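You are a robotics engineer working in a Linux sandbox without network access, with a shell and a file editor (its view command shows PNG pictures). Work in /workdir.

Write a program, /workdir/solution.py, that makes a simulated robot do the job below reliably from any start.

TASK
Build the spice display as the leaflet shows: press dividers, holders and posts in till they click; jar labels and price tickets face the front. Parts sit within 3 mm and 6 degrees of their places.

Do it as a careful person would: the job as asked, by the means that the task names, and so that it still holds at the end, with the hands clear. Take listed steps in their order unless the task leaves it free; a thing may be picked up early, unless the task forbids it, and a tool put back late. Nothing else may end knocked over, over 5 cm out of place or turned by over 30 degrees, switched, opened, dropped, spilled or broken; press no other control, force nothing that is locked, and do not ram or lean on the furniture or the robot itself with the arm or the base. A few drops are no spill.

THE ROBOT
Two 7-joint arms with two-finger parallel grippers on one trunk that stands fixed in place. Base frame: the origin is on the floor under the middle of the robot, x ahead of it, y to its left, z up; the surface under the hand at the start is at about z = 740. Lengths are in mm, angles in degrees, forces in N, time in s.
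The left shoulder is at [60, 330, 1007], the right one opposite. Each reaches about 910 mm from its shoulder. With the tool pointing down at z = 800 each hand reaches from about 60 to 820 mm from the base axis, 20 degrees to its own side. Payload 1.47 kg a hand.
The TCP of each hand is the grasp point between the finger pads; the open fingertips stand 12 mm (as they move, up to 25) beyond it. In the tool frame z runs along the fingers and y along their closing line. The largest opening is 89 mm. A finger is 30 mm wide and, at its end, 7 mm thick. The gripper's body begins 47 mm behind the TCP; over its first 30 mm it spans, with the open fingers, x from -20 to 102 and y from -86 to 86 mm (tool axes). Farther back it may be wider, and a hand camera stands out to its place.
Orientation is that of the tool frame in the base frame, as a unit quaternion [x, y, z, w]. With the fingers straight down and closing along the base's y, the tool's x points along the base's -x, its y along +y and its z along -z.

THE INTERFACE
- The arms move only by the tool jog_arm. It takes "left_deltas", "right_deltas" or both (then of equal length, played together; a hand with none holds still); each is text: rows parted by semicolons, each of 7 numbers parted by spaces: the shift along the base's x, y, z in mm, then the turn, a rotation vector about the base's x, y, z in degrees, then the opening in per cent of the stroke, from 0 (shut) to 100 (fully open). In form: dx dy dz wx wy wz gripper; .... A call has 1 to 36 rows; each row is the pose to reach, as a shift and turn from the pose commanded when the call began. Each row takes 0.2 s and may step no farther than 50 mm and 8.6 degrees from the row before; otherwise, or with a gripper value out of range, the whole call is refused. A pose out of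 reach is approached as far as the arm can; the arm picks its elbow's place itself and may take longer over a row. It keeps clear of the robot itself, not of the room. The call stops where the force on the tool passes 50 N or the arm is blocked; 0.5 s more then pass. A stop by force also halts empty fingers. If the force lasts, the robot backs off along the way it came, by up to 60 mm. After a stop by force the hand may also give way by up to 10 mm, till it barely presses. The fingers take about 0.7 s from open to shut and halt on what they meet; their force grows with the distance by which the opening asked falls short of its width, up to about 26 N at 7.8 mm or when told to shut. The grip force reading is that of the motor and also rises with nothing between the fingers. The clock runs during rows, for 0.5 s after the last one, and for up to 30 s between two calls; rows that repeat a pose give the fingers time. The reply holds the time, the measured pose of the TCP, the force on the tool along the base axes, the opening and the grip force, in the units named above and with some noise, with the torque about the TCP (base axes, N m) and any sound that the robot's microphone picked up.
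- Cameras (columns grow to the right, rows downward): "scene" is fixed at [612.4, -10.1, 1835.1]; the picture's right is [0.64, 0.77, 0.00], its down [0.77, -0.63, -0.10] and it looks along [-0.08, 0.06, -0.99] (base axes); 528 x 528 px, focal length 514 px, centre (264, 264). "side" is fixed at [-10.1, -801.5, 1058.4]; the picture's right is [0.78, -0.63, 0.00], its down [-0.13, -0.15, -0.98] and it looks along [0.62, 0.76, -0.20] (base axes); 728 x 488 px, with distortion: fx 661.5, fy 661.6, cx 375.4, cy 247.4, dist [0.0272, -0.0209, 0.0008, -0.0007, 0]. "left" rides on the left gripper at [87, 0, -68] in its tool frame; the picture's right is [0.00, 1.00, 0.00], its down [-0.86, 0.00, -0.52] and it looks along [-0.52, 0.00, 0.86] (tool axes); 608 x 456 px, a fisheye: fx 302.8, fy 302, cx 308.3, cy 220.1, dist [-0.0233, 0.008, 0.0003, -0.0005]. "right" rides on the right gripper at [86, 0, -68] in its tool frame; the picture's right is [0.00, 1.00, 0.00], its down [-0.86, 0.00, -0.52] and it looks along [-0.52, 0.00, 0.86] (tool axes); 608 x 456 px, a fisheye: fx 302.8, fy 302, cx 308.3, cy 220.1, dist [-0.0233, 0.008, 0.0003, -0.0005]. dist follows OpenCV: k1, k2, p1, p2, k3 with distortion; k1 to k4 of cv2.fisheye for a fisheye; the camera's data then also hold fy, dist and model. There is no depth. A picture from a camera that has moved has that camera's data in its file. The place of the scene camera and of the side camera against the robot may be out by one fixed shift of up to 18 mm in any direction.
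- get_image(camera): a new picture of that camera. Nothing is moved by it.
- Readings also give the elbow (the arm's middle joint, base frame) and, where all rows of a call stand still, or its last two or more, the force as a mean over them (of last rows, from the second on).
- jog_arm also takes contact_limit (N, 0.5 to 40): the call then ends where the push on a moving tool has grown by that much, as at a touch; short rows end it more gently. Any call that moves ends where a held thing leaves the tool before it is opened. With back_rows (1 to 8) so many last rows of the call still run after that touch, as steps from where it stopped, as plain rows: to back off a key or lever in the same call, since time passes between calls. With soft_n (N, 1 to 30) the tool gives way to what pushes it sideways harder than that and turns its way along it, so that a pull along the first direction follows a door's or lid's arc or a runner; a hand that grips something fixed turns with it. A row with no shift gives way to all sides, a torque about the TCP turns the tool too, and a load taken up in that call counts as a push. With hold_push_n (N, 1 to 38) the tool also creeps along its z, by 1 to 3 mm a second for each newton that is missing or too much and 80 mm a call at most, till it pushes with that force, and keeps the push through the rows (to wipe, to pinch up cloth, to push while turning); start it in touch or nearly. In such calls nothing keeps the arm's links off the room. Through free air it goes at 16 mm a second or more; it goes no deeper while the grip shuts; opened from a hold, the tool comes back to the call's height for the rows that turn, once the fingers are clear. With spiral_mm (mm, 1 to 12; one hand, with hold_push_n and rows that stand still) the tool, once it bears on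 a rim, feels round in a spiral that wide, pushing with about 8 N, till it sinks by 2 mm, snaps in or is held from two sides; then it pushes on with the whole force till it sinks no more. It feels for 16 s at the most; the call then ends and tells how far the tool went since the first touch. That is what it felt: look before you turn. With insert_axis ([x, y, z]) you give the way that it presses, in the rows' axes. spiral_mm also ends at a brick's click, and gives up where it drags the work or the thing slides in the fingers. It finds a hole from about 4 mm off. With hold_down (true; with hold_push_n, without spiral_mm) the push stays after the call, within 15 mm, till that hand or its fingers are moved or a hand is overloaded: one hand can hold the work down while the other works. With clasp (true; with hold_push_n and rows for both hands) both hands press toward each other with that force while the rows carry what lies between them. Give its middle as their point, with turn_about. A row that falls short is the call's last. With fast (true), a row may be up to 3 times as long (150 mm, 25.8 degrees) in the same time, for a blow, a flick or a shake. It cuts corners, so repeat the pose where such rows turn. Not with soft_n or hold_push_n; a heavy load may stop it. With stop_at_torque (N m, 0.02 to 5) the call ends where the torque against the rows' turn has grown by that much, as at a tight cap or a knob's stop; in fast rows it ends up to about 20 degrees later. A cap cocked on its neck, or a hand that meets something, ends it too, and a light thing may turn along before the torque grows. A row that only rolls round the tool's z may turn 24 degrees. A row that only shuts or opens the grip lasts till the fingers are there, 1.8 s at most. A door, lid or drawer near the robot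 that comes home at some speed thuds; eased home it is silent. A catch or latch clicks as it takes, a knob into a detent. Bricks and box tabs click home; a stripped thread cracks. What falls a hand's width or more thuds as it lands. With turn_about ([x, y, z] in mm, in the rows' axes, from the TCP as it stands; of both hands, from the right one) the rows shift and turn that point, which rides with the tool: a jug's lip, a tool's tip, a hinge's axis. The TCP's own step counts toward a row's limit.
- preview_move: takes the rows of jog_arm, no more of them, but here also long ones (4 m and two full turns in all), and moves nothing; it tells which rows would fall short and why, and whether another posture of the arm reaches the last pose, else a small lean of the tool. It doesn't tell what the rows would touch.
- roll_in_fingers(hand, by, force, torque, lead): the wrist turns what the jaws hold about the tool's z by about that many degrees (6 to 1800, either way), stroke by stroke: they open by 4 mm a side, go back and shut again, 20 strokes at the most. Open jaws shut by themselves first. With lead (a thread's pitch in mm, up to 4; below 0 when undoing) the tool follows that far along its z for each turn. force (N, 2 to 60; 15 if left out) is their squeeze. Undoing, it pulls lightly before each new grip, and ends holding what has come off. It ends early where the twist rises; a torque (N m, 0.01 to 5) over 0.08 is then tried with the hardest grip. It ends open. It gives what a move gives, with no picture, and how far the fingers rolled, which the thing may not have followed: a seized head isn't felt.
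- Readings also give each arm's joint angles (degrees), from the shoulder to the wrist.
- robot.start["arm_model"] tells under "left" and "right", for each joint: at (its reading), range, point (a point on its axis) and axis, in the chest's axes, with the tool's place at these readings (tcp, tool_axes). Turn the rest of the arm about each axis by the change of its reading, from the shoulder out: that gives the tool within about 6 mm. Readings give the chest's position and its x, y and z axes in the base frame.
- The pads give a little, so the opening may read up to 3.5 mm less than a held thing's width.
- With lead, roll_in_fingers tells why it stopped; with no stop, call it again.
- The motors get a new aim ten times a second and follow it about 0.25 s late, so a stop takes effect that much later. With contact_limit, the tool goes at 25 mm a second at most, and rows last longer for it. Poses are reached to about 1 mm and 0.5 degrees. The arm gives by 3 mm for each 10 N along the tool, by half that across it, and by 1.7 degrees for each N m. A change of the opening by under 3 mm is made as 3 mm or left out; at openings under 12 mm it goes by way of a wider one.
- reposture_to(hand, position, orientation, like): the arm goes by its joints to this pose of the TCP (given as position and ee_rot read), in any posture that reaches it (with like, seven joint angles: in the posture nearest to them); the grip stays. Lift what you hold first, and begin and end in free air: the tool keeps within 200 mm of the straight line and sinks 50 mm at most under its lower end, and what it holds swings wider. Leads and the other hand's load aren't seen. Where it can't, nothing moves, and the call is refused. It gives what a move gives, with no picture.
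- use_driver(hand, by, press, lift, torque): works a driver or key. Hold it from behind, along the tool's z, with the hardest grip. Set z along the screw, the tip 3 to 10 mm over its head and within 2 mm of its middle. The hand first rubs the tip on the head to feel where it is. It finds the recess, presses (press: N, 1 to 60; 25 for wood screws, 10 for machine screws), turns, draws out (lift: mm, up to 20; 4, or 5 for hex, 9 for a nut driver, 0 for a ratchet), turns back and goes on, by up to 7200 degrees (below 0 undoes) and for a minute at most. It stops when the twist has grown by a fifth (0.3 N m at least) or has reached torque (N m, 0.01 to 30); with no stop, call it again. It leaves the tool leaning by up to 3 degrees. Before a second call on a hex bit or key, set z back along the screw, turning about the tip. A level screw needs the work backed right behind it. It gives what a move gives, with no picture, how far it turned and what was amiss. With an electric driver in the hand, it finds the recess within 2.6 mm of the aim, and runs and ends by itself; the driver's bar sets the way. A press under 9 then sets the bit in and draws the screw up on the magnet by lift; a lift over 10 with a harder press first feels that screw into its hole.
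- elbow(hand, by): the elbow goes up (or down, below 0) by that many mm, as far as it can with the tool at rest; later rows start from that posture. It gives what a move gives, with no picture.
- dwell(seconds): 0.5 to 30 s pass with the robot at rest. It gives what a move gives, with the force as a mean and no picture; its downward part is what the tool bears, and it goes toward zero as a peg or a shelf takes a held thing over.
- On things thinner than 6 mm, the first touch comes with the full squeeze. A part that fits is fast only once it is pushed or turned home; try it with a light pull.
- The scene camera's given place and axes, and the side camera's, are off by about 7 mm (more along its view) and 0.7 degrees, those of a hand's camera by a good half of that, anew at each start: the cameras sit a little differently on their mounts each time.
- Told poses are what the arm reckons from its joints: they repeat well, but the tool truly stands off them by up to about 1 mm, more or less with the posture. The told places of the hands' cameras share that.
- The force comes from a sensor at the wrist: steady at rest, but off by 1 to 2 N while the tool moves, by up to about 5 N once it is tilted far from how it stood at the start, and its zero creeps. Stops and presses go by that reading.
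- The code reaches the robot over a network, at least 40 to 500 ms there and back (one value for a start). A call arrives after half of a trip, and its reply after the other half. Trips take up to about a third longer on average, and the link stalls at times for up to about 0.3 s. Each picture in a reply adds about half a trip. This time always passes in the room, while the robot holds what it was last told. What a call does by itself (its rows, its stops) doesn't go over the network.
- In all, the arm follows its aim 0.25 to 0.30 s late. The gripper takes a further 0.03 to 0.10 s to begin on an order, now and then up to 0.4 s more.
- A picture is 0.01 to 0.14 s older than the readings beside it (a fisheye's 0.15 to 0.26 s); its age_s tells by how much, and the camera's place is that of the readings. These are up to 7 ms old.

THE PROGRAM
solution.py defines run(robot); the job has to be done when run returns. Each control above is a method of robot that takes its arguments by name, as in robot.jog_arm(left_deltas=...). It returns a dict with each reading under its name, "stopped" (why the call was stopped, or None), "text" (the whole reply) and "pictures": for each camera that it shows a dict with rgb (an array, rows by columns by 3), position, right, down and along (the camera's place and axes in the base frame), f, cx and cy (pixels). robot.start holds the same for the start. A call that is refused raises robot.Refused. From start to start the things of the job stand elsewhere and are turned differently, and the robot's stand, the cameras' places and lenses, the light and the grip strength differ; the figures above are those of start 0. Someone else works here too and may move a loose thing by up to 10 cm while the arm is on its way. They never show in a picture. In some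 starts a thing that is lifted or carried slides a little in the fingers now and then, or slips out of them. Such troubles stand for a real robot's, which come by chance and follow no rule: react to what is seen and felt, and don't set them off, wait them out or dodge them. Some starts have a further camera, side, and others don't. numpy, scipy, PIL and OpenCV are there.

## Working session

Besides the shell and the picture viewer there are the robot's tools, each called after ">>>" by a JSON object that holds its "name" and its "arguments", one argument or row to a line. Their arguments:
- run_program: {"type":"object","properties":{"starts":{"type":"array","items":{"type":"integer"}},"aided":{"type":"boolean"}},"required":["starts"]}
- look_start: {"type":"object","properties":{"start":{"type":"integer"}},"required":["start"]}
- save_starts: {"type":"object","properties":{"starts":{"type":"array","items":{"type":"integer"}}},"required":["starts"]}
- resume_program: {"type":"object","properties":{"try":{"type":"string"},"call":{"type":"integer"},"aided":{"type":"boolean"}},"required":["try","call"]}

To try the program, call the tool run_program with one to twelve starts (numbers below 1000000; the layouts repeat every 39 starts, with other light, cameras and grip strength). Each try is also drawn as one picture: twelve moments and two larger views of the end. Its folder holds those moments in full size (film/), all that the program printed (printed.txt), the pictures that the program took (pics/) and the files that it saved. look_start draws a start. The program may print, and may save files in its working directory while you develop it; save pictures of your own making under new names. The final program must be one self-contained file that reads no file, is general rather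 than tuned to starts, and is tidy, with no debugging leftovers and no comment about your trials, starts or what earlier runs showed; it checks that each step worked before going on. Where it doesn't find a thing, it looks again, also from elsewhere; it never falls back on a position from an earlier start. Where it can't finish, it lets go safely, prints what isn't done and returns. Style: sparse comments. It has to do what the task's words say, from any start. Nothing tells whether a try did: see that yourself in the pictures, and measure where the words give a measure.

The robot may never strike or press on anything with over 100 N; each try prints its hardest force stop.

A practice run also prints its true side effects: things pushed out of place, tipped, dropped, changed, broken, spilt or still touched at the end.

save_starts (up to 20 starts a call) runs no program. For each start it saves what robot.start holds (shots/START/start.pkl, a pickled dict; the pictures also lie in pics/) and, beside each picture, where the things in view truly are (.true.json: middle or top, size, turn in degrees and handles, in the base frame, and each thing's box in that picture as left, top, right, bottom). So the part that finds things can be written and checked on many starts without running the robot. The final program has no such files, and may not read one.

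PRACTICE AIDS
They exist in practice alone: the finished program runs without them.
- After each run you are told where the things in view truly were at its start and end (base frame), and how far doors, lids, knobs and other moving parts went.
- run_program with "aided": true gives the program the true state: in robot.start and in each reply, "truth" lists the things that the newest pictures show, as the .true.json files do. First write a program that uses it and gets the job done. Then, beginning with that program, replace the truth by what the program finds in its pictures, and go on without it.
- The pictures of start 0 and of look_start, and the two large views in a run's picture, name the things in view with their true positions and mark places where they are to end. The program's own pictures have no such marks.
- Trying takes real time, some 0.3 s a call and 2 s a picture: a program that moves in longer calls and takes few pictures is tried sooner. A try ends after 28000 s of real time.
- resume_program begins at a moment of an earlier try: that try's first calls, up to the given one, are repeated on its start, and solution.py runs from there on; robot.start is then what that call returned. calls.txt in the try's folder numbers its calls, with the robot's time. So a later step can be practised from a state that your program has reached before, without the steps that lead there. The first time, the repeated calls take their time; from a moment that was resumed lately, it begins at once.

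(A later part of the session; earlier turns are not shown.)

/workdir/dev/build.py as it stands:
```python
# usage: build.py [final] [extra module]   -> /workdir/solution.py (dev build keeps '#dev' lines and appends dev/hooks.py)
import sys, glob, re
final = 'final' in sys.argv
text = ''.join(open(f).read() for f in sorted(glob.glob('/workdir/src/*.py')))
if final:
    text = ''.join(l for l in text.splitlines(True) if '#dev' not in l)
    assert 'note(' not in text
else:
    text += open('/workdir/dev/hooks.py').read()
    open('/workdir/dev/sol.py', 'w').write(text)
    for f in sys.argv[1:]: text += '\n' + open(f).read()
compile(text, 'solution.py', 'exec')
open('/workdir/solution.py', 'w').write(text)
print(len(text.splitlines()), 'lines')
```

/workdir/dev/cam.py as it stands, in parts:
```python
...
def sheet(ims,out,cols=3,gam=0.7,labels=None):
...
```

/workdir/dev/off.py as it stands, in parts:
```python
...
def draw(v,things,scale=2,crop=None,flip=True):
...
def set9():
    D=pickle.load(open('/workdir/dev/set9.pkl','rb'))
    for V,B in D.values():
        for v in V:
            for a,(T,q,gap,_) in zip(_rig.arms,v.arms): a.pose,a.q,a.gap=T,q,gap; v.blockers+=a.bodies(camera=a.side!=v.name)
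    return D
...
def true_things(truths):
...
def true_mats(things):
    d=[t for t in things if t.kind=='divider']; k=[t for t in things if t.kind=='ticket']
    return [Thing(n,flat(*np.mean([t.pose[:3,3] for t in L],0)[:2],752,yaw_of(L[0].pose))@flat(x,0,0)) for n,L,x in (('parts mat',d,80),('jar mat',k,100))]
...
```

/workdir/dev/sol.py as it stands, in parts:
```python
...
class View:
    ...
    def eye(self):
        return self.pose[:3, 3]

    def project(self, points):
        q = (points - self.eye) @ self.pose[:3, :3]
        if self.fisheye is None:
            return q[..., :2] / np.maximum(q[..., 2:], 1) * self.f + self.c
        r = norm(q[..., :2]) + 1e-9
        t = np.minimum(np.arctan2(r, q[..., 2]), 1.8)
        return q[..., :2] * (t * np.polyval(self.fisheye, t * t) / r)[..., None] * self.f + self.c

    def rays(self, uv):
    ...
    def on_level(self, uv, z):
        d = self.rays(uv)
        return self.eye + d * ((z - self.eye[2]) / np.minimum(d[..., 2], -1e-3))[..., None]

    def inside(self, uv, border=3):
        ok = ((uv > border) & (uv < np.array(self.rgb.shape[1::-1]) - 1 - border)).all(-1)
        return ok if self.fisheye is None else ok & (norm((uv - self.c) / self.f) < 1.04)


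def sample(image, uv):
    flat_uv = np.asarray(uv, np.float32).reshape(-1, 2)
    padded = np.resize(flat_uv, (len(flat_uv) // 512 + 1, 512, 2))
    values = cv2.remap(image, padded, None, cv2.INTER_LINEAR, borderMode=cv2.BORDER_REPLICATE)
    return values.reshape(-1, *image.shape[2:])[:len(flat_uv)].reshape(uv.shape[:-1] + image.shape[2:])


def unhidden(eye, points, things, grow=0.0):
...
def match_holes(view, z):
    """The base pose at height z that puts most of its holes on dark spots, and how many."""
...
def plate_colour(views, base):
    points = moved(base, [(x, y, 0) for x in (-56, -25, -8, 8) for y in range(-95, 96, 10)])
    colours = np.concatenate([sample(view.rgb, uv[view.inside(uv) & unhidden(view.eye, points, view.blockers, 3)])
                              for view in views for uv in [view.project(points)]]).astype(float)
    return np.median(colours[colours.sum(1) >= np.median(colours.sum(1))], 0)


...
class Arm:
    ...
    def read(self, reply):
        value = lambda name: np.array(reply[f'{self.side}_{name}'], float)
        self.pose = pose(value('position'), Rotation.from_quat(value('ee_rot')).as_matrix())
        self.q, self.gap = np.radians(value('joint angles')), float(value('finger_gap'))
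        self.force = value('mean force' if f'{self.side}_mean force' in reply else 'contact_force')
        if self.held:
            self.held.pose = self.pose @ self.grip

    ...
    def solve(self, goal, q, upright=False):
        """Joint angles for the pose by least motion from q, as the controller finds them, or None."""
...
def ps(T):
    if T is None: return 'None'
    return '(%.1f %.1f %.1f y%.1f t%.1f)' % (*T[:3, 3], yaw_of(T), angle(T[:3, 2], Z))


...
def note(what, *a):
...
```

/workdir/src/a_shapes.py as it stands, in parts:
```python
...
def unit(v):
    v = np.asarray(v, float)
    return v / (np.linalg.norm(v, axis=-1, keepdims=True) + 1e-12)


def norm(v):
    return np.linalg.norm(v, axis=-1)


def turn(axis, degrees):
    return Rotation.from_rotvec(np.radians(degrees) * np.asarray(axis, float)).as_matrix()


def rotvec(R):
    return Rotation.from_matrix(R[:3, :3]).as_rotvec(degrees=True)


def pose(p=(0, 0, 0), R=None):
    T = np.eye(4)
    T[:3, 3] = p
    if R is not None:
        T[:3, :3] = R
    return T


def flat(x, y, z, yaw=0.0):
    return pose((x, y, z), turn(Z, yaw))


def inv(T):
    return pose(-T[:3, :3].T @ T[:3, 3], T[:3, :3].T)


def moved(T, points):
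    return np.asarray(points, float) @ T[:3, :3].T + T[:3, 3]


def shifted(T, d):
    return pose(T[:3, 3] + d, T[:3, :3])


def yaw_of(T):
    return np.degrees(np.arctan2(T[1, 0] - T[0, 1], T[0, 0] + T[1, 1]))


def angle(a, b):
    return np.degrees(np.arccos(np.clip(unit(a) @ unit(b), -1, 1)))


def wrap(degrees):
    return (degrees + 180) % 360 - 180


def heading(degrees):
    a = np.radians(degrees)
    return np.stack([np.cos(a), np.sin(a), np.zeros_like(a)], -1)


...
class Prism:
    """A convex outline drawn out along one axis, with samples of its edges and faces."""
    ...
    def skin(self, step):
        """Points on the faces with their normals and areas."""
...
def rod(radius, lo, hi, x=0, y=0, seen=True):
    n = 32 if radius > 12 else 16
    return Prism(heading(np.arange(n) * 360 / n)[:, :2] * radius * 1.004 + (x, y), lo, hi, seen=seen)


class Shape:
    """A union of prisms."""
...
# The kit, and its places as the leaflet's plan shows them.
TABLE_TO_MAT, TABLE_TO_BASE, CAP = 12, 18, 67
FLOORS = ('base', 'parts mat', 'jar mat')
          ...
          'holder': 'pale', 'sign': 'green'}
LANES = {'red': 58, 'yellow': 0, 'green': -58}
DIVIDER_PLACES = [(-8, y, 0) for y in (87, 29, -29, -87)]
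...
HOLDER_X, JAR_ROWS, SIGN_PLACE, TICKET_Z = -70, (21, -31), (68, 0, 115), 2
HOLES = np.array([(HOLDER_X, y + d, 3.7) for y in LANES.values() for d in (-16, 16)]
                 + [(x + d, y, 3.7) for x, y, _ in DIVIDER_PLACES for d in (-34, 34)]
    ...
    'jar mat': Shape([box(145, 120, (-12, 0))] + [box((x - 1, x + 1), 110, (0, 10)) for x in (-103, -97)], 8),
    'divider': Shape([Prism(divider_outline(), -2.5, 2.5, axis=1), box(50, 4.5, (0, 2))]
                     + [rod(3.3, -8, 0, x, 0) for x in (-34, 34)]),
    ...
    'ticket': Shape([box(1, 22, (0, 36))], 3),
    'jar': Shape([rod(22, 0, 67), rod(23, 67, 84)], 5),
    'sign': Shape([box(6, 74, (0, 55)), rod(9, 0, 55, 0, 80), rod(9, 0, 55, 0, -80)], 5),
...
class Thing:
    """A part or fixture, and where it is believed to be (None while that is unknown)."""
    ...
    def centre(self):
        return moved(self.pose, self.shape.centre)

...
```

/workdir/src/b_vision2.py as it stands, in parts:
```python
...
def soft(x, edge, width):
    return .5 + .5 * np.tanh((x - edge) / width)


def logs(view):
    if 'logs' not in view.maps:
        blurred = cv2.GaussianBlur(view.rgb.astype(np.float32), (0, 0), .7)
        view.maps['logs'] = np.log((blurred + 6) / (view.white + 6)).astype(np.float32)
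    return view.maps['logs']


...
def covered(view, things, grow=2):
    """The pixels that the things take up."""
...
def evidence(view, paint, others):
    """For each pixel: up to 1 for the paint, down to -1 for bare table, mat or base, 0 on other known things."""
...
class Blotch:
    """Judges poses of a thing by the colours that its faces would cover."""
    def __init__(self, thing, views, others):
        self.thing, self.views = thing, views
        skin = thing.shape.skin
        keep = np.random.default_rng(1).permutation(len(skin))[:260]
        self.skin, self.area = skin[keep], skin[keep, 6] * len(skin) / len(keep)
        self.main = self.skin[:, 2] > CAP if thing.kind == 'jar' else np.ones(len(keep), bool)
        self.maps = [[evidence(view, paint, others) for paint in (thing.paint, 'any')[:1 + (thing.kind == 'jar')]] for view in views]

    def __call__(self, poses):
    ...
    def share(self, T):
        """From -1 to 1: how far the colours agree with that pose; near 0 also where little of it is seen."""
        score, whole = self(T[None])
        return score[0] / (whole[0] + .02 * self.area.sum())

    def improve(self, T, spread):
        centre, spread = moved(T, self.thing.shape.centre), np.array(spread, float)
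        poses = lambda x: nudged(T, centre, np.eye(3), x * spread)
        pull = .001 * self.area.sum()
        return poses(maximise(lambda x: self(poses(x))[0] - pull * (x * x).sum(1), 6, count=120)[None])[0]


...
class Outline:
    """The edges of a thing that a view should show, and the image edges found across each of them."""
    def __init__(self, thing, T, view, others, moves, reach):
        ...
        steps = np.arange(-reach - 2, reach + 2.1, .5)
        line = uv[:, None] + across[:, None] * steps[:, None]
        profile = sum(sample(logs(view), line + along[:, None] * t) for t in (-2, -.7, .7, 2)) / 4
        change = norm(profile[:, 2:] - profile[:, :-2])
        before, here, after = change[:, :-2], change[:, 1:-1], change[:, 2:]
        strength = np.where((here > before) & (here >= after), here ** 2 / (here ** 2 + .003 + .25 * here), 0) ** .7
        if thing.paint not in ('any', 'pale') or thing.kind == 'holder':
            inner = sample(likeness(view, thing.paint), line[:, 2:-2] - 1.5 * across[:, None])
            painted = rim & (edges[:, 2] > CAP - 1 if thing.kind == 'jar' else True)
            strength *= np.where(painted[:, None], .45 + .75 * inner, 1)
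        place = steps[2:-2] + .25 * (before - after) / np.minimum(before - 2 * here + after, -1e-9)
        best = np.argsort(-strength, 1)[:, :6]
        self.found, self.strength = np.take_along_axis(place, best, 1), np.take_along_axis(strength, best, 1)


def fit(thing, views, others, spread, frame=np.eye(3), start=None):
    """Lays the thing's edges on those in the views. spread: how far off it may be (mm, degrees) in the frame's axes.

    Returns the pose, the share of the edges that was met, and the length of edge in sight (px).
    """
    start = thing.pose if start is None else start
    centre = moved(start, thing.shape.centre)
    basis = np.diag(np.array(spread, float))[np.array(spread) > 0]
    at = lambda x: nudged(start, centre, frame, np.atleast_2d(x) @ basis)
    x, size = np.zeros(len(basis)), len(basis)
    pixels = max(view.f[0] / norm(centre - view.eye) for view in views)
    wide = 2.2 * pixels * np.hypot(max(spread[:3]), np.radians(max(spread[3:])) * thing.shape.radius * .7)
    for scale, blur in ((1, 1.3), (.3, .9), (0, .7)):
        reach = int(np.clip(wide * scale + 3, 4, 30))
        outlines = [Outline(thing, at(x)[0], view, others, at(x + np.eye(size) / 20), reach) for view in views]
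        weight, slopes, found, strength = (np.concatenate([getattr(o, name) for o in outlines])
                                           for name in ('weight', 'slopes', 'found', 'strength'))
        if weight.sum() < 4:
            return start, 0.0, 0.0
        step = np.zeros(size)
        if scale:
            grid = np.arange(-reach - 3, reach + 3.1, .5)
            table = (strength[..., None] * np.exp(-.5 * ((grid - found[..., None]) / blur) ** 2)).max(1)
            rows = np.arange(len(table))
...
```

View /workdir/view/a.png

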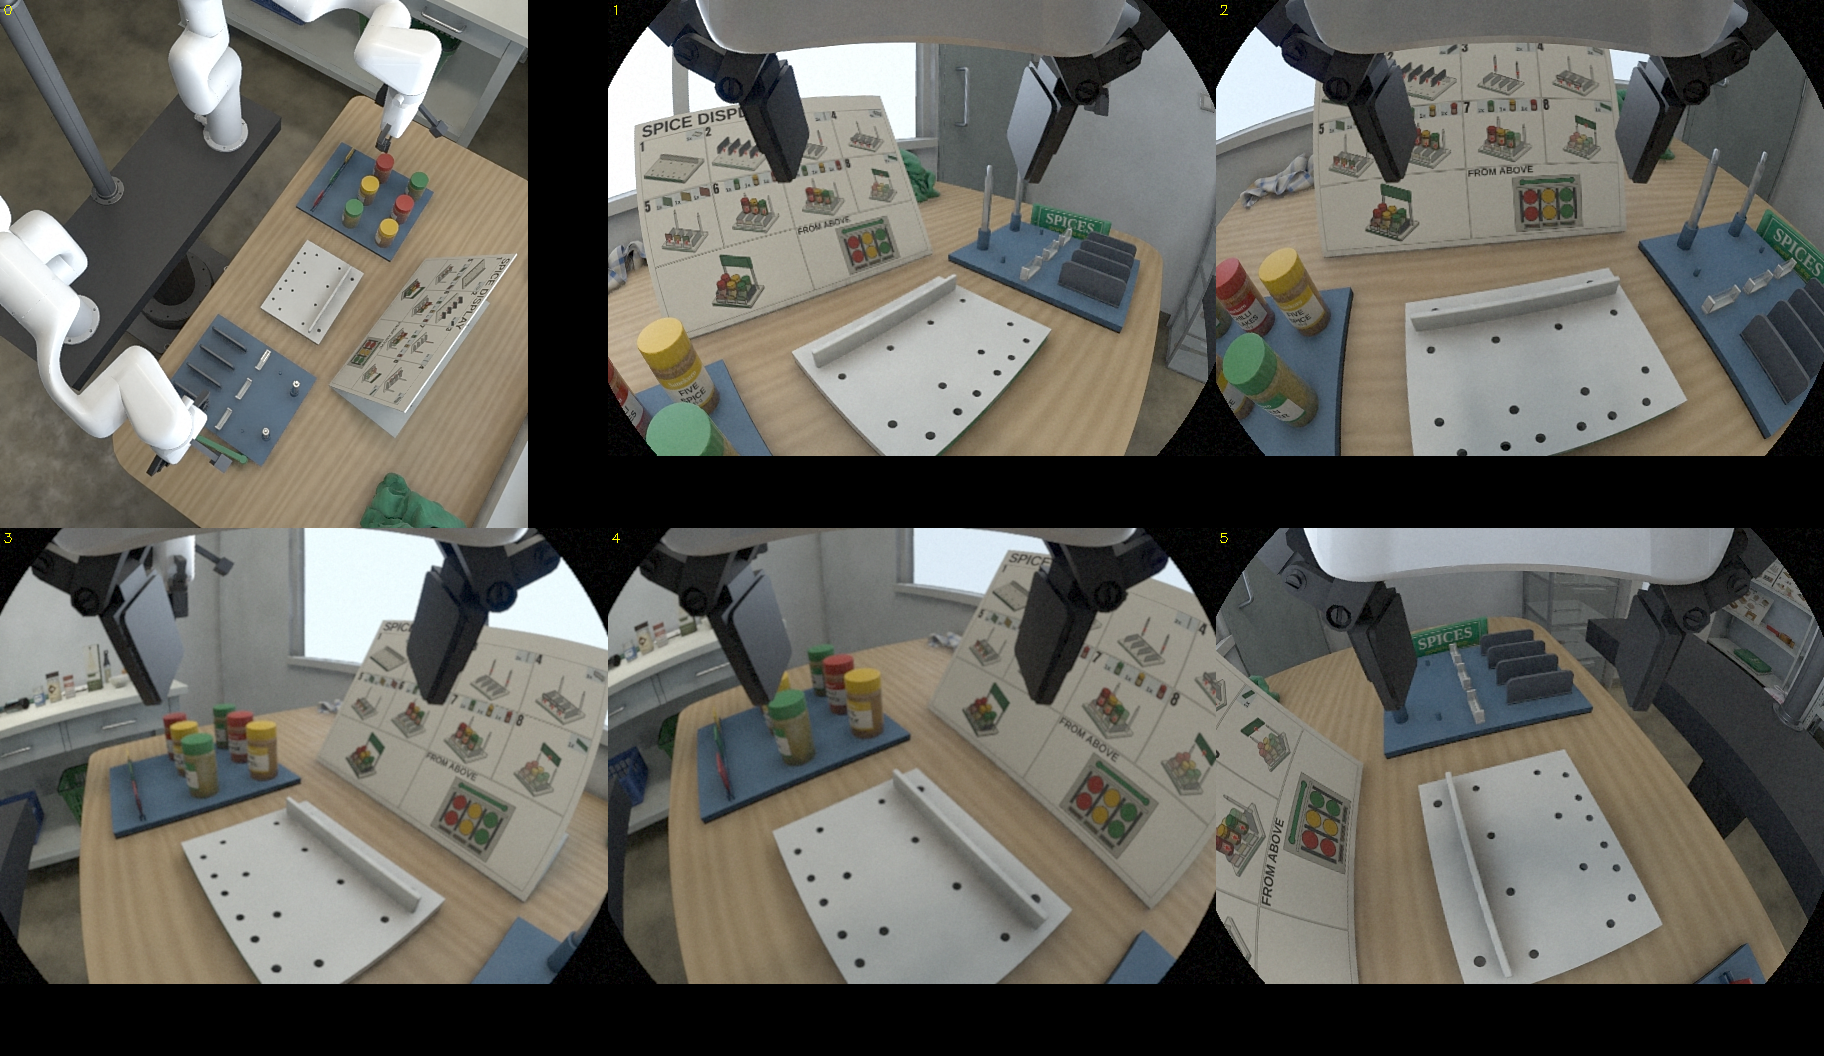

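```bash
cd /workdir && cat > /tmp/a.py <<'E'
import sys; sys.path.insert(0,'/workdir/dev')
from off import *
D=set9()
V,B=D[37]
def tri(obs):
    A=np.zeros((3,3)); b=np.zeros(3)
    for i,u,w in obs:
        v=V[i]; d=v.rays(np.array([607-u,455-w] if i else [u,w],float)); M=np.eye(3)-np.outer(d,d); A+=M; b+=M@v.eye
    return np.linalg.solve(A,b)
BL=tri([(5,107,257),(10,317,236),(14,320,182)]); BR=tri([(1,324,253),(5,411,231),(10,526,374),(14,542,379)]); TL=tri([(1,27,125),(10,384,92),(14,401,23)]); TR=tri([(1,272,96),(0,403,411)])
print(BL,BR,TL,TR,norm(BL-BR),norm(TL-BL),norm(TR-BR),angle(TL-BL,Z),angle(TR-BR,Z),V[0].on_level(np.array([395,436.]),740),V[0].on_level(np.array([330,385.]),740))
o=(BL+BR)/2; a=unit(BR-BL); b=unit(TL-BL); b=unit(b-a*(a@b))
u,w=np.meshgrid(np.arange(-230,230,.5),np.arange(320,-15,-.5))
ims=[sample(V[i].rgb,V[i].project(o+u[...,None]*a+w[...,None]*b)) for i in (5,1)]
sheet(ims,'a',2,.7)
E
python3 /tmp/a.py
```

```text
[727.24156135 309.32920839 729.09281907] [ 673.29782058 -118.41166611  742.99805633] [ 865.75054708  283.81009516 1003.34110481] [ 826.51478707 -126.14754967 1004.66378784] 431.35314825454935 308.29869688881723 303.32200341941564 27.182765540428626 30.382691080628955 [ 877.52359919 -115.86102578  740.        ] [692.64337226 -98.72248459 740.        ]
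```

View /workdir/view/a.png

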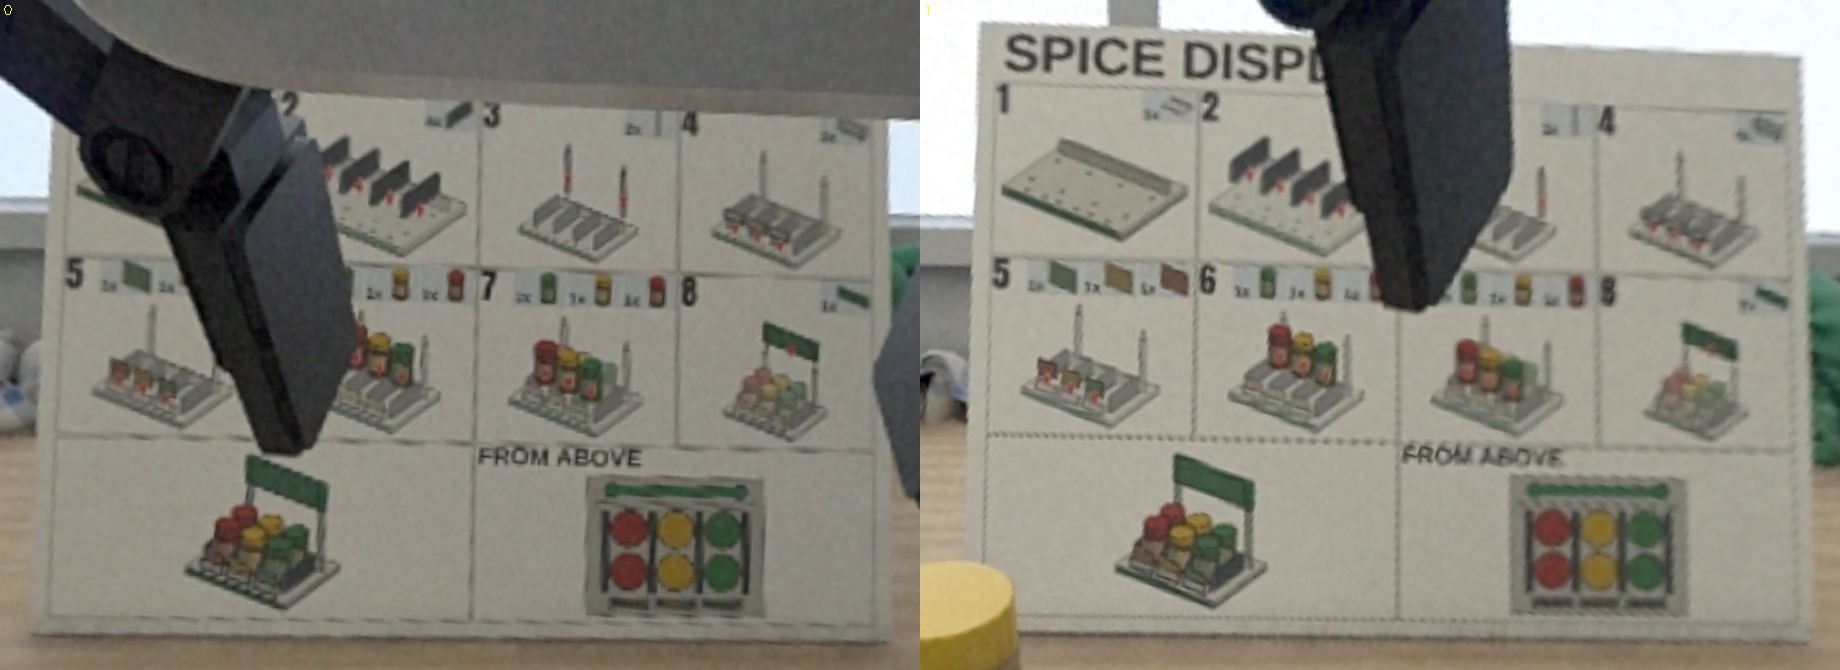

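```bash
cd /workdir && python3 - <<'E'
s=open('src/a_shapes.py').read()
s=s.replace("""    'divider': Shape(""","""    'leaflet': Shape([Prism([(0, 0), (257, 148.5), (0, 185)], -210, 210, axis=1)], 12),
    'divider': Shape(""",1)
open('src/a_shapes.py','w').write(s)
E
python3 dev/build.py; cat > /tmp/a.py <<'E'
import sys; sys.path.insert(0,'/workdir/dev')
from off import *
D=set9()
ims=[]
for s,ids in ((37,(8,7)),(9,(8,6))):
    V,B=D[s]
    TT=true_things([v.truth for v in V]); J=[t for t in TT if t.kind=='jar']
    for i in ids:
        v=V[i]; row=[]
        for j in J[:6]:
            a,h=np.meshgrid(np.arange(0,360,1.25),np.arange(88,-3,-.5))
            n=heading(a); P=moved(j.pose,n*22+h[...,None]*Z)
            im=sample(v.rgb,v.project(P)); vis=(((v.eye-P)*(n@j.pose[:3,:3].T)).sum(-1)>0)&unhidden(v.eye,P.reshape(-1,3),[t for t in TT if t is not j]).reshape(a.shape)
            im[~vis]=0; im[::6,144]=(0,255,255); im[16::20,::8]=(0,255,255); ims.append(im)
sheet(ims,'a',6,.6)
E
python3 /tmp/a.py
```

```text
1026 lines
```

View /workdir/view/a.png

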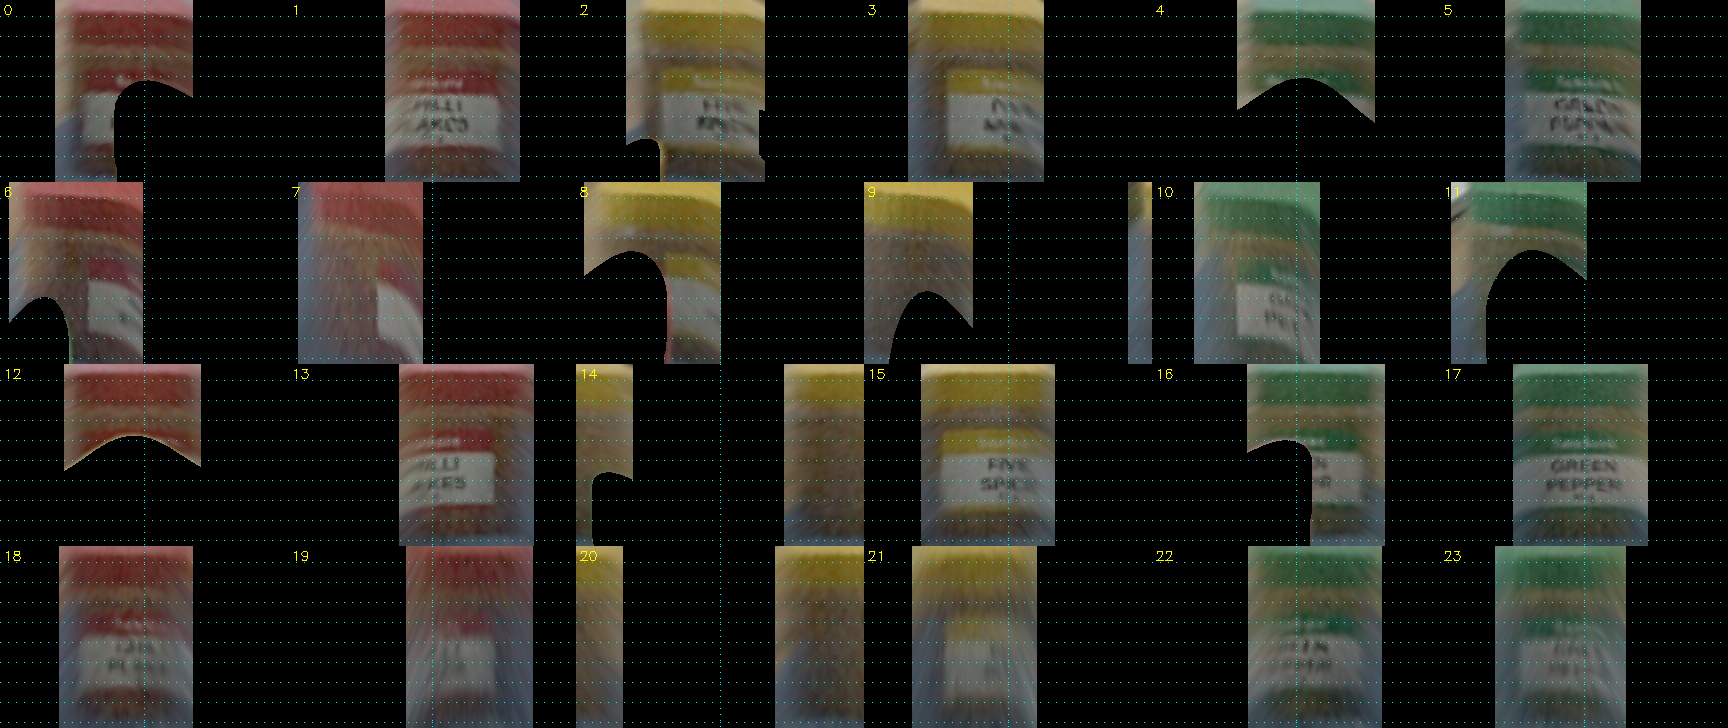

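```bash
cd /workdir && cat > /tmp/a.py <<'E'
import sys; sys.path.insert(0,'/workdir/dev')
from off import *
D=set9()
ims=[]
for s in (21,10,33,36):
    V,B=D[s]
    TT=true_things([v.truth for v in V]); S=[t for t in TT if t.kind=='sign'][0]; print(s,S.mid,S.tilt,yaw_of(S.pose))
    W=[v for v in V if v.name=='right' and not v.cal]
    for v in W[:3]:
        ims.append(cv2.resize(draw(v,[],3,(S.mid,130*300/norm(v.eye-S.mid))),(500,400),interpolation=cv2.INTER_AREA))
sheet(ims,'a',3,.7)
E
python3 /tmp/a.py
```

```text
21 [ 692. -354.  749.] 90 113.0
10 [ 647. -379.  777.] 7 -179.0
33 [ 703. -237.  779.] 0 -73.0
36 [ 714. -145.  779.] 0 -72.0
```

View /workdir/view/a.png

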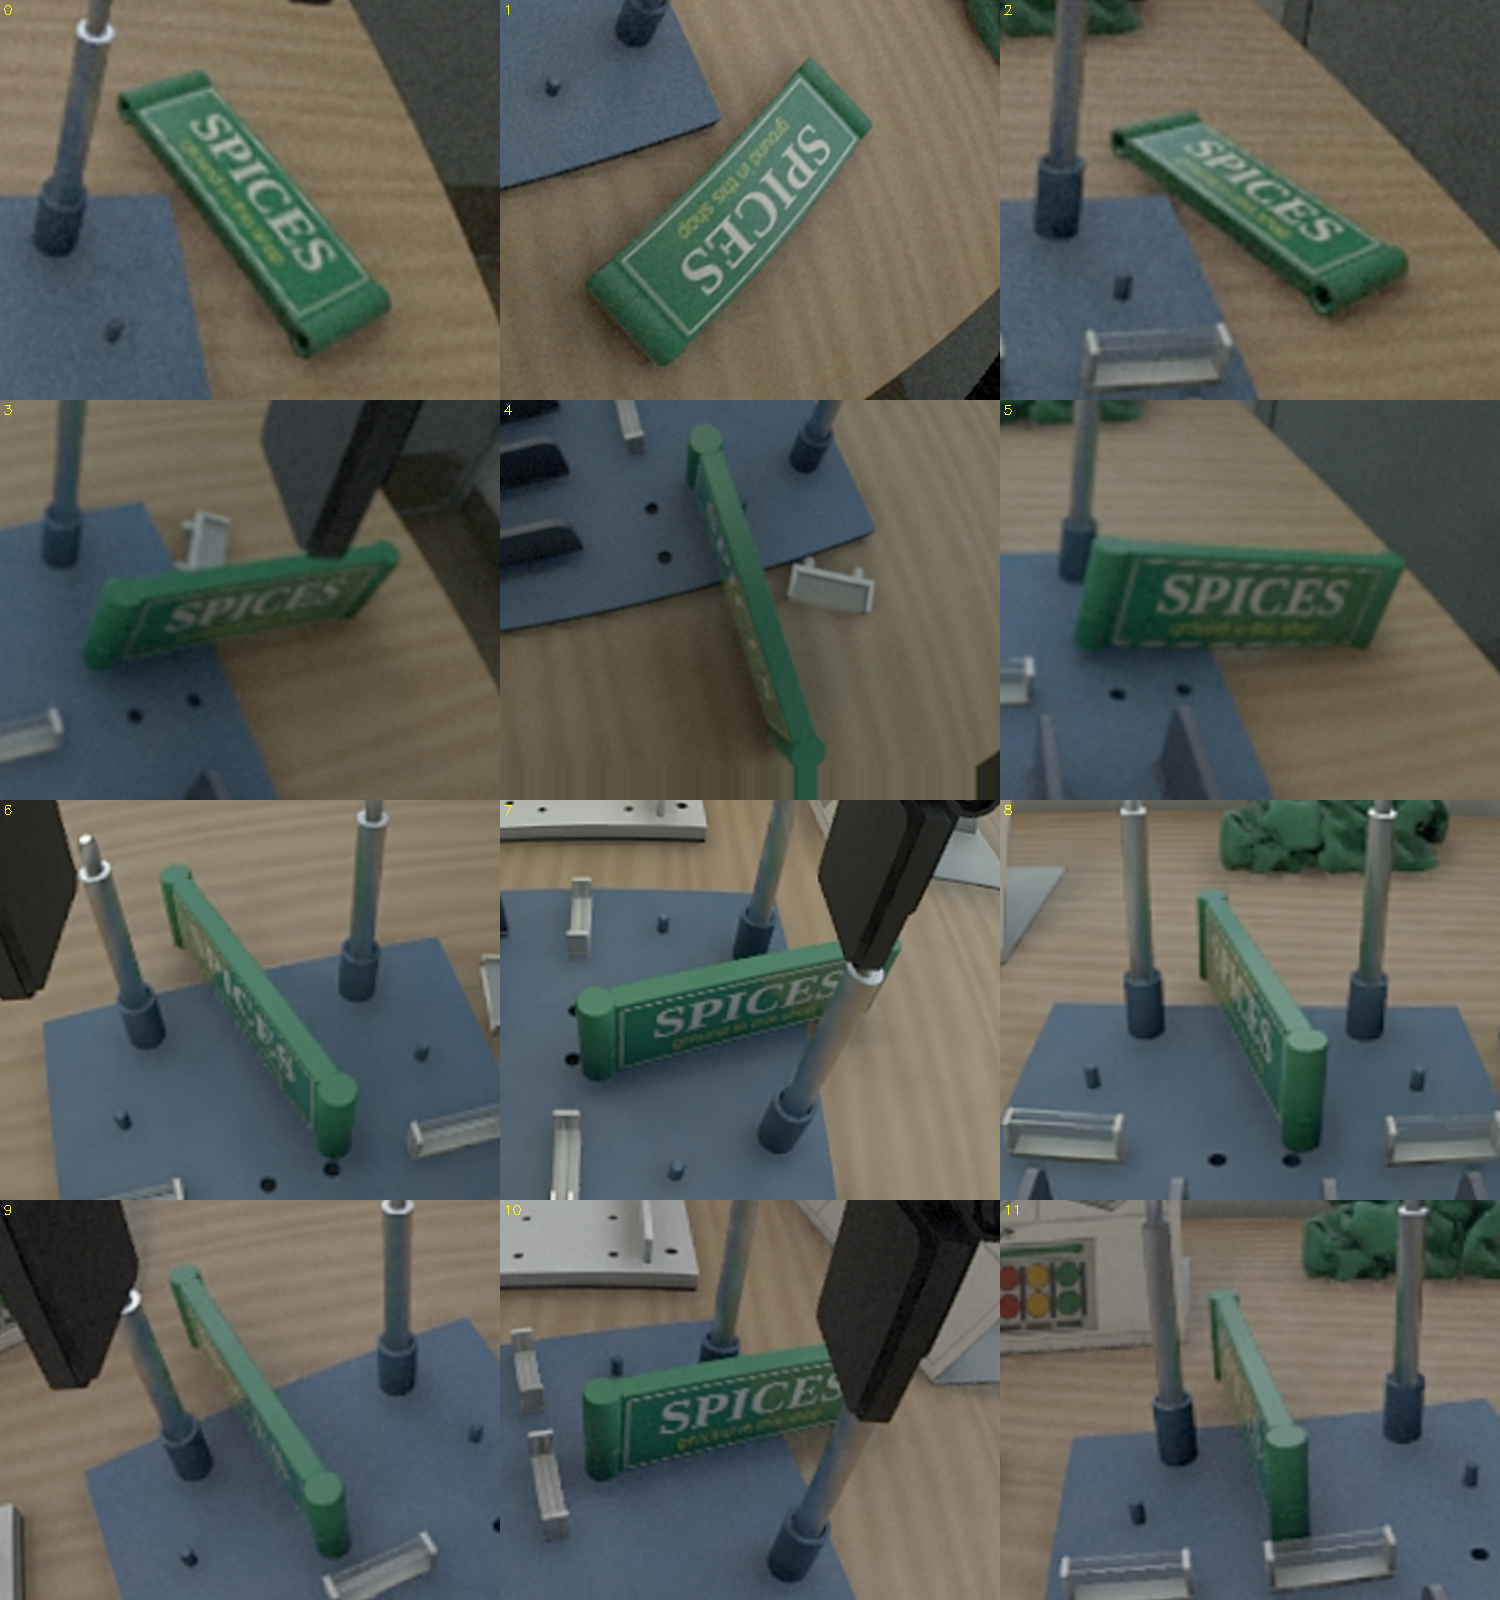

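```bash
cd /workdir && python3 - <<'E'
s=open('src/b_vision2.py').read()
s=s.replace("""        self.main = self.skin[:, 2] > CAP if thing.kind == 'jar' else np.ones(len(keep), bool)
        self.maps = [[evidence(view, paint, others) for paint in (thing.paint, 'any')[:1 + (thing.kind == 'jar')]] for view in views]
""","""        self.main = self.skin[:, 2] > PAINTED_FROM.get(thing.kind, -99)
        self.maps = [[evidence(view, paint, others) for paint in (thing.paint, 'any')[:2 - self.main.all()]] for view in views]
""")
s=s.replace("""    def improve(self""","""    def spill(self, T):
        \"\"\"How much of the thing's paint lies close round it, as with a patch of something larger.\"\"\"
        there = [Thing(self.thing.kind, T)]
        rings = [maps[0][covered(view, there, 7) & ~covered(view, there, 3)] for view, maps in zip(self.views, self.maps)]
        ring = np.concatenate(rings)
        return np.maximum(ring, 0).sum() / (abs(ring).sum() + 1)

    def improve(self""")
s=s.replace("painted = rim & (edges[:, 2] > CAP - 1 if thing.kind == 'jar' else True)","painted = rim & (edges[:, 2] > PAINTED_FROM.get(thing.kind, -99) - 1)")
s=s.replace("""def fit(thing, views, others, spread, frame=np.eye(3), start=None):
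    \"\"\"Lays the thing's edges on those in the views. spread: how far off it may be (mm, degrees) in the frame's axes.

    Returns""","""def fit(thing, views, others, spread, frame=np.eye(3), start=None, riders=()):
    \"\"\"Lays the edges of the thing, and of riders fixed to it, on those in the views.

    spread tells how far off it may be, in mm and degrees along and about the frame's axes.
    Returns""")
s=s.replace("""        outlines = [Outline(thing, at(x)[0], view, others, at(x + np.eye(size) / 20), reach) for view in views]
""","""        outlines = [Outline(one, at(x)[0] @ link, view, [t for t in others if t is not one], at(x + np.eye(size) / 20) @ link, reach)
                    for one, link in [(thing, np.eye(4))] + [(r, inv(thing.pose) @ r.pose) for r in riders] for view in views]
""")
open('src/b_vision2.py','w').write(s)
s=open('src/a_shapes.py').read()
s=s.replace("TABLE_TO_MAT, TABLE_TO_BASE, CAP = 12, 18, 67","TABLE_TO_MAT, TABLE_TO_BASE = 12, 18\nPAINTED_FROM = {'jar': 67, 'ticket': 22}")
s=s.replace("rod(22, 0, 67)","rod(22.3, 0, 67)")
open('src/a_shapes.py','w').write(s)
E
cat > src/b_vision3.py <<'E'


# ---------------------------------------------------------------- print

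def paper(view, points, normals, others):
    """How much like white paper a face looks at those points, and how much each reading counts."""
    uv = view.project(points)
    facing = np.clip((unit(view.eye - points) * normals).sum(1) - .15, 0, 1)
    seen = view.inside(uv) & (facing > 0)
    seen[seen] = unhidden(view.eye, points[seen], others + view.blockers, 1.5)
    L = sample(logs(view), uv)
    tint = np.hypot(L[:, 0] - L[:, 1], L[:, 1] - L[:, 2] - .03)
    return soft(-tint, -.19, .07), facing * seen * 200 / norm(view.eye - points)


def label_turn(jar, T, views, others):
    """The turn about the jar's axis that brings its front onto the label's middle, and how clearly that is seen."""
    degrees = np.arange(0, 360, 2.)
    normals = np.repeat(heading(degrees + 180), 7, 0)
    points = normals * 22.3 + np.tile(np.linspace(20, 40, 7), len(degrees))[:, None] * Z
    spread = lambda values, kernel: kernel[(np.arange(180) - np.arange(180)[:, None]) % 180] @ values
    off = abs(wrap(degrees))
    whole = edge = 0
    for view in views:
        white, weight = paper(view, moved(T, points), normals @ T[:3, :3].T, others)
        whole = whole + spread(((white - .5) * weight).reshape(-1, 7).sum(1), np.where(off < LABEL, 1., -1.))
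        white, weight = white.reshape(-1, 7), weight.reshape(-1, 7)
        rise = ((np.roll(white, -1, 0) - np.roll(white, 1, 0)) * np.minimum(np.roll(weight, -1, 0), np.roll(weight, 1, 0)) ** 2).sum(1)
        edge = edge + spread(rise, -np.sign(wrap(degrees)) * np.exp(-.5 * ((off - LABEL) / 3) ** 2))
    score = whole / 5 + 2 * edge
    i = score.argmax()
    before, here, after = score[[i - 1, i, (i + 1) % 180]]
    best = degrees[i] + (before - after) / min(before - 2 * here + after, -1e-9)
    return wrap(best), here - score[abs(wrap(degrees - best)) > 12].max()


def upright_print(thing, T, views, others):
    """Of the poses that give a ticket or the sign the same outline as T, the one that matches its print, and how clearly."""
    low, high = (5, 19), (25, 33)
    if thing.kind == 'sign':
        low, high = (34, 43), (12, 21)
    grid = np.array([(y, z) for y in np.linspace(-.6, .6, 17) * thing.shape.hi[1] for z in np.linspace(0, 1, 5)])
    middle, depth = pose(thing.shape.centre), 6 if thing.kind == 'sign' else 1
    options = []
    for R in [np.eye(3), turn(X, 180)] + [turn(Y, 180), turn(Z, 180)] * (thing.kind == 'ticket'):
        U, score = T @ middle @ pose(R=R) @ inv(middle), 0
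        for view, side, band in itertools.product(views, (-1, 1), (low, high)):
            points = np.c_[np.full(len(grid), side * depth), grid[:, 0], np.interp(grid[:, 1], (0, 1), band)]
            white, weight = paper(view, moved(U, points), side * U[:3, 0], others)
            score += ((white - .3) * weight).sum() * (band is low and (side < 0 or thing.kind == 'sign'))
        options.append((score, U))
    options.sort(key=lambda option: -option[0])
    return options[0][1], options[0][0] - options[1][0]


def lane_colours(leaflet, views, others):
    """The colours of the three lanes from the left, as the leaflet's plan shows them; None if it is unclear."""
    face = leaflet.pose @ pose(R=turn(Y, 30))
    points = moved(face, [(-1, y + d, z) for y in (-81, -104.5, -128) for d in (-3, 0, 3) for z in (28, 34, 40, 46, 52)])
    votes = np.zeros((3, 3))
    for view in views:
        uv = view.project(points)
        seen = view.inside(uv) & unhidden(view.eye, points, others + view.blockers, 2)
        L = sample(logs(view), uv)
        a, b = L[:, 0] - L[:, 1], L[:, 1] - L[:, 2]
        votes += (seen * np.array([a > .3, (b > .5) & (abs(a - .1) < .2), a < -.15])).reshape(3, 3, -1).sum(2)
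    order = votes.argmax(0)
    note('lanes', votes.ravel())  #dev
    return [COLOURS[i] for i in order] if len(set(order)) == 3 and votes.max(0).min() > 8 else None


# ---------------------------------------------------------------- search

# The axes of a part that can point up when it is at rest, each with the turns that look different.
RESTS = {'divider': [(Z, 180), (Y, 360)], 'post': [(Z, 1), (X, 360)], 'ticket': [(Z, 180), (X, 360)],
         'holder': [(Z, 180), (X, 360), (-Z, 180), (Y, 360)], 'jar': [(Z, 1), (X, 360), (-Z, 1)], 'sign': [(Z, 180), (X, 180)]}


def floor_under(point, things, table):
    for thing in things:
        if thing.kind in FLOORS and (abs(moved(inv(thing.pose), point)[:2]) < thing.shape.hi[:2]).all():
            return thing.pose[2, 3]
    return table


def level_map(views, maps, centre, reach, step):
    """The mean of the views' maps on the level of centre, and the points it was taken at."""
    ticks = np.arange(-reach, reach + 1, step)
    grid = centre + np.stack(np.meshgrid(ticks, ticks, [0], indexing='ij'), -1)[:, :, 0]
    return sum(sample(E, view.project(grid)) for view, E in zip(views, maps)) / len(views), grid


def guesses(blotch, others, table, centre, reach):
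    """Poses at rest, within reach of centre, wherever a patch of the thing's colour could be it."""
    shape, kind, poses = blotch.thing.shape, blotch.thing.kind, []
    painted = shape.skin[shape.skin[:, 2] > PAINTED_FROM.get(kind, -99), :3].mean(0)
    size = np.sort(shape.hi - shape.lo)[1] / 9
    for up, period in RESTS[kind]:
        R = turn(X, 180) if up[2] < 0 else turn(np.cross(up, Z), 90)
        height = (R @ painted)[2] - (shape.corners @ up).min()
        E, grid = level_map(blotch.views, [m[0] for m in blotch.maps], np.r_[centre[:2], table + 8 + height], reach, 3)
        E = cv2.GaussianBlur(E, (0, 0), size / 1.5) - .7 * cv2.GaussianBlur(np.maximum(E, -.3), (0, 0), size * 3)
        tops = np.argwhere(E == ndimage.maximum_filter(E, 7))
        for i, j in sorted(tops, key=lambda top: -E[tuple(top)])[:10]:
            point = np.r_[grid[i, j, :2], floor_under(grid[i, j], others, table) + height]
            poses += [flat(*point, yaw) @ pose(-R @ painted, R) for yaw in range(0, period, 15)]
    return np.array(poses)


class Sighting:
    """A thing fitted to the views from a first guess, with how far the pictures bear it out."""

    def __init__(self, blotch, others, start, spread):
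        self.pose, self.met, self.length = fit(blotch.thing, blotch.views, others, spread, start=start)
        self.share, self.spill = blotch.share(self.pose), blotch.spill(self.pose)
        self.worth = self.met + .5 * self.share - .6 * self.spill - 15 / (self.length + 15)
        note('sight', blotch.thing, self.pose, self.met, self.length, self.share, self.spill, self.worth)  #dev


def search(thing, views, others, table, centre, reach, rough=6):
    """The best sighting of the thing within reach of centre."""
    blotch = Blotch(thing, views, others)
    poses = guesses(blotch, others, table, centre, reach)
    score, whole = blotch(poses)
    chosen = []
    for T in poses[np.argsort(-score / np.sqrt(whole + 1))]:
        middle = moved(T, thing.shape.centre)
        near = [U for U in chosen if norm(moved(U, thing.shape.centre) - middle) < thing.shape.radius]
        if len(chosen) < rough and len(near) < 4 and all(norm(rotvec(T @ inv(U))) > 40 for U in near):
            chosen.append(T)
    sightings = []
    for T in chosen:
        round_ = thing.kind in ('jar', 'post') and abs(T[2, 2]) > .9
        T = blotch.improve(T, (5 + thing.shape.radius / 10,) * 2 + (2, 1, 1, 0 if round_ else 8))
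        if blotch.share(T) > 0:
            sightings.append(Sighting(blotch, others, T, (2.5, 2.5, 1.5, 1.5, 1.5, 0 if round_ else 4)))
    return max(sightings, key=lambda s: s.worth, default=None)


def find_mats(views, base, table):
    """Rough places of the blue mats, taken to face roughly the way that the base does."""
    E, grid = level_map(views, [evidence(view, 'blue', [base]) for view in views], np.r_[base.pose[:2, 3], table + TABLE_TO_MAT], 700, 5)
    best = []
    for yaw in yaw_of(base.pose) + np.arange(-60, 61, 3):
        x, y = (np.stack(np.indices((101, 101)) * 5. - 250, -1) @ turn(Z, yaw)[:2, :2]).transpose(2, 0, 1)
        outside = np.maximum(abs(x) - 145, abs(y) - 120)
        S = cv2.filter2D(E, -1, ((outside < 0) * 1. - (abs(outside - 15) < 15)).astype(np.float32), borderType=cv2.BORDER_CONSTANT)
        best += [(S[i, j], flat(*grid[i, j], yaw)) for i, j in np.argwhere((S == ndimage.maximum_filter(S, 41)) & (S > 500))]
    mats = []
    for _, T in sorted(best, key=lambda option: -option[0]):
        if all(norm((T - U)[:3, 3]) > 220 for U in mats):
            mats.append(T)
    return mats[:2]


def find_leaflet(views, others, base, table):
    leaflet = Thing('leaflet')
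    blotch = Blotch(leaflet, views, others)
    poses = np.array([base.pose @ flat(x, y, table - base.pose[2, 3], yaw) for x in range(110, 400, 30)
                      for y in range(-300, 301, 40) for yaw in range(-30, 31, 10)])
    T = blotch.improve(poses[blotch(poses)[0].argmax()], (20, 25, 0, 0, 0, 5))
    leaflet.pose, met, _ = fit(leaflet, views, others, (10, 10, 0, 0, 0, 2), start=T)
    return leaflet, met
E
python3 - <<'E'
s=open('/workdir/src/a_shapes.py').read()
s=s.replace("LANES = {'red': 58, 'yellow': 0, 'green': -58}","COLOURS, LANES, LABEL = ('red', 'yellow', 'green'), (58, 0, -58), 79").replace("for y in LANES.values() for d","for y in LANES for d")
open('/workdir/src/a_shapes.py','w').write(s)
E
python3 dev/build.py; cat > /tmp/a.py <<'E'
import sys; sys.path.insert(0,'/workdir/dev')
from off import *
D=set9()
ims=[]
for s,(V,B) in D.items():
    t0=time.time()
    base=Thing('base',B); table=B[2,3]-18
    sc=V[0]; n,Bs=match_holes(sc,B[2,3]); sc.pose=shifted(sc.pose,(B-Bs)[:3,3]); sc.white=plate_colour([sc],B)
    TT=true_things([v.truth for v in V]); TM=true_mats(TT)
    M=find_mats([sc],base,table); M.sort(key=lambda T:T[1,3])
    out=[]; mats=[]
    for T,tm,side in zip(M,TM,('right','left')):
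        W=[v for v in V if v.name==side and not v.cal][:3]
        m=Thing(tm.kind,T); m.pose,met,L=fit(m,W,[base],(6,6,0,0,0,2)); mats.append(m)
        out.append('%s %s %.2f'%(ps(inv(tm.pose)@T),ps(inv(tm.pose)@m.pose),met))
    W=[sc]+[v for v in V if v.cal][::2]
    lf,met=find_leaflet(W,[base]+mats,base,table)
    print(s,out,ps(inv(B)@lf.pose),round(met,2),lane_colours(lf,[v for v in V if v.cal],[base]),'%.1fs'%(time.time()-t0))
    ims.append(draw(V[5],[lf]+mats,1))
sheet(ims,'a',4,.7)
E
python3 /tmp/a.py
```

```text
1199 lines
0 ['(5.1 0.2 0.5 y-0.2 t0.0) (0.3 0.2 0.5 y-0.1 t0.0) 0.87', '(0.1 0.2 0.5 y-0.2 t0.0) (-0.1 0.1 0.5 y-0.2 t0.0) 0.72'] (148.6 42.5 -18.0 y0.2 t0.0) 0.71 ['red', 'yellow', 'green'] 2.0s
2 ['(-5.0 5.1 0.7 y-0.3 t0.0) (0.6 0.4 0.7 y-0.2 t0.0) 0.84', '(1.6 -2.4 0.7 y0.7 t0.0) (-0.0 -1.3 0.7 y-0.6 t0.0) 0.74'] (363.4 -124.9 -18.0 y-0.4 t0.0) 0.4 None 1.5s
4 ['(-0.1 0.9 0.4 y-0.1 t0.0) (0.3 0.2 0.4 y-0.1 t0.0) 0.79', '(5.0 -4.5 0.4 y-0.1 t0.0) (-0.2 0.3 0.4 y-0.1 t0.0) 0.71'] (183.3 22.3 -18.0 y4.3 t0.0) 0.68 ['red', 'yellow', 'green'] 1.7s
10 ['(-0.4 5.1 -0.1 y-0.2 t0.0) (-0.6 0.1 -0.1 y-0.2 t0.0) 0.81', '(-0.4 -4.9 -0.1 y-0.2 t0.0) (-0.7 -0.1 -0.1 y-0.2 t0.0) 0.72'] (180.7 54.2 -18.0 y7.6 t0.0) 0.68 ['red', 'yellow', 'green'] 1.7s
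20 ['(0.2 0.1 -0.2 y-0.2 t0.0) (0.1 -0.2 -0.2 y-0.2 t0.0) 0.84', '(1.1 -4.2 -0.2 y-0.2 t0.0) (0.0 -0.5 -0.2 y-0.5 t0.0) 0.72'] (160.0 -21.8 -18.0 y-2.1 t0.0) 0.71 ['red', 'yellow', 'green'] 1.7s
21 ['(5.0 0.5 -0.3 y0.1 t0.0) (-0.1 0.3 -0.3 y0.1 t0.0) 0.90', '(-5.0 -4.5 -0.3 y0.1 t0.0) (-0.2 0.5 -0.3 y0.1 t0.0) 0.75'] (187.5 1.8 -18.0 y1.3 t0.0) 0.76 ['red', 'yellow', 'green'] 1.7s
26 ['(0.5 5.5 -0.4 y2.9 t0.0) (0.3 -0.3 -0.4 y-0.1 t0.0) 0.88', '(3.7 -2.2 -0.4 y0.9 t0.0) (0.4 0.6 -0.4 y0.0 t0.0) 0.71'] (170.5 -29.1 -18.0 y-4.0 t0.0) 0.68 ['red', 'yellow', 'green'] 1.6s
31 ['(-0.1 5.5 0.6 y-0.2 t0.0) (0.3 0.3 0.6 y-0.1 t0.0) 0.84', '(-0.4 -7.9 0.6 y0.8 t0.0) (-0.1 0.3 0.6 y-0.1 t0.0) 0.73'] (192.8 -45.8 -18.0 y-2.3 t0.0) 0.73 ['red', 'yellow', 'green'] 1.7s
33 ['(-0.1 5.0 -0.6 y0.1 t0.0) (-0.8 0.0 -0.6 y0.0 t0.0) 0.83', '(9.9 -0.0 -0.6 y0.1 t0.0) (-0.2 0.2 -0.6 y0.1 t0.0) 0.67'] (193.0 80.8 -18.0 y0.4 t0.0) 0.72 ['red', 'yellow', 'green'] 1.6s
36 ['(0.1 4.3 0.2 y-0.2 t0.0) (-0.7 -0.7 0.2 y-0.2 t0.0) 0.77', '(-0.8 -5.7 0.2 y-0.2 t0.0) (-0.6 -1.3 0.2 y-0.3 t0.0) 0.70'] (209.1 10.9 -18.0 y10.5 t0.0) 0.69 ['red', 'yellow', 'green'] 1.6s
37 ['(-0.6 5.6 -1.1 y-0.1 t0.0) (-0.8 0.7 -1.1 y-0.1 t0.0) 0.70', '(-0.6 -4.4 -1.1 y-0.1 t0.0) (-1.4 0.4 -1.1 y-0.1 t0.0) 0.75'] (181.2 24.8 -18.0 y-5.6 t0.0) 0.69 ['red', 'yellow', 'green'] 1.7s
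9 ['(0.6 5.4 0.5 y-0.2 t0.0) (0.2 0.3 0.5 y-0.1 t0.0) 0.72', '(0.6 0.4 0.5 y2.8 t0.0) (0.2 0.5 0.5 y-0.2 t0.0) 0.72'] (190.6 82.6 -18.0 y-9.6 t0.0) 0.62 ['red', 'yellow', 'green'] 1.4s
```

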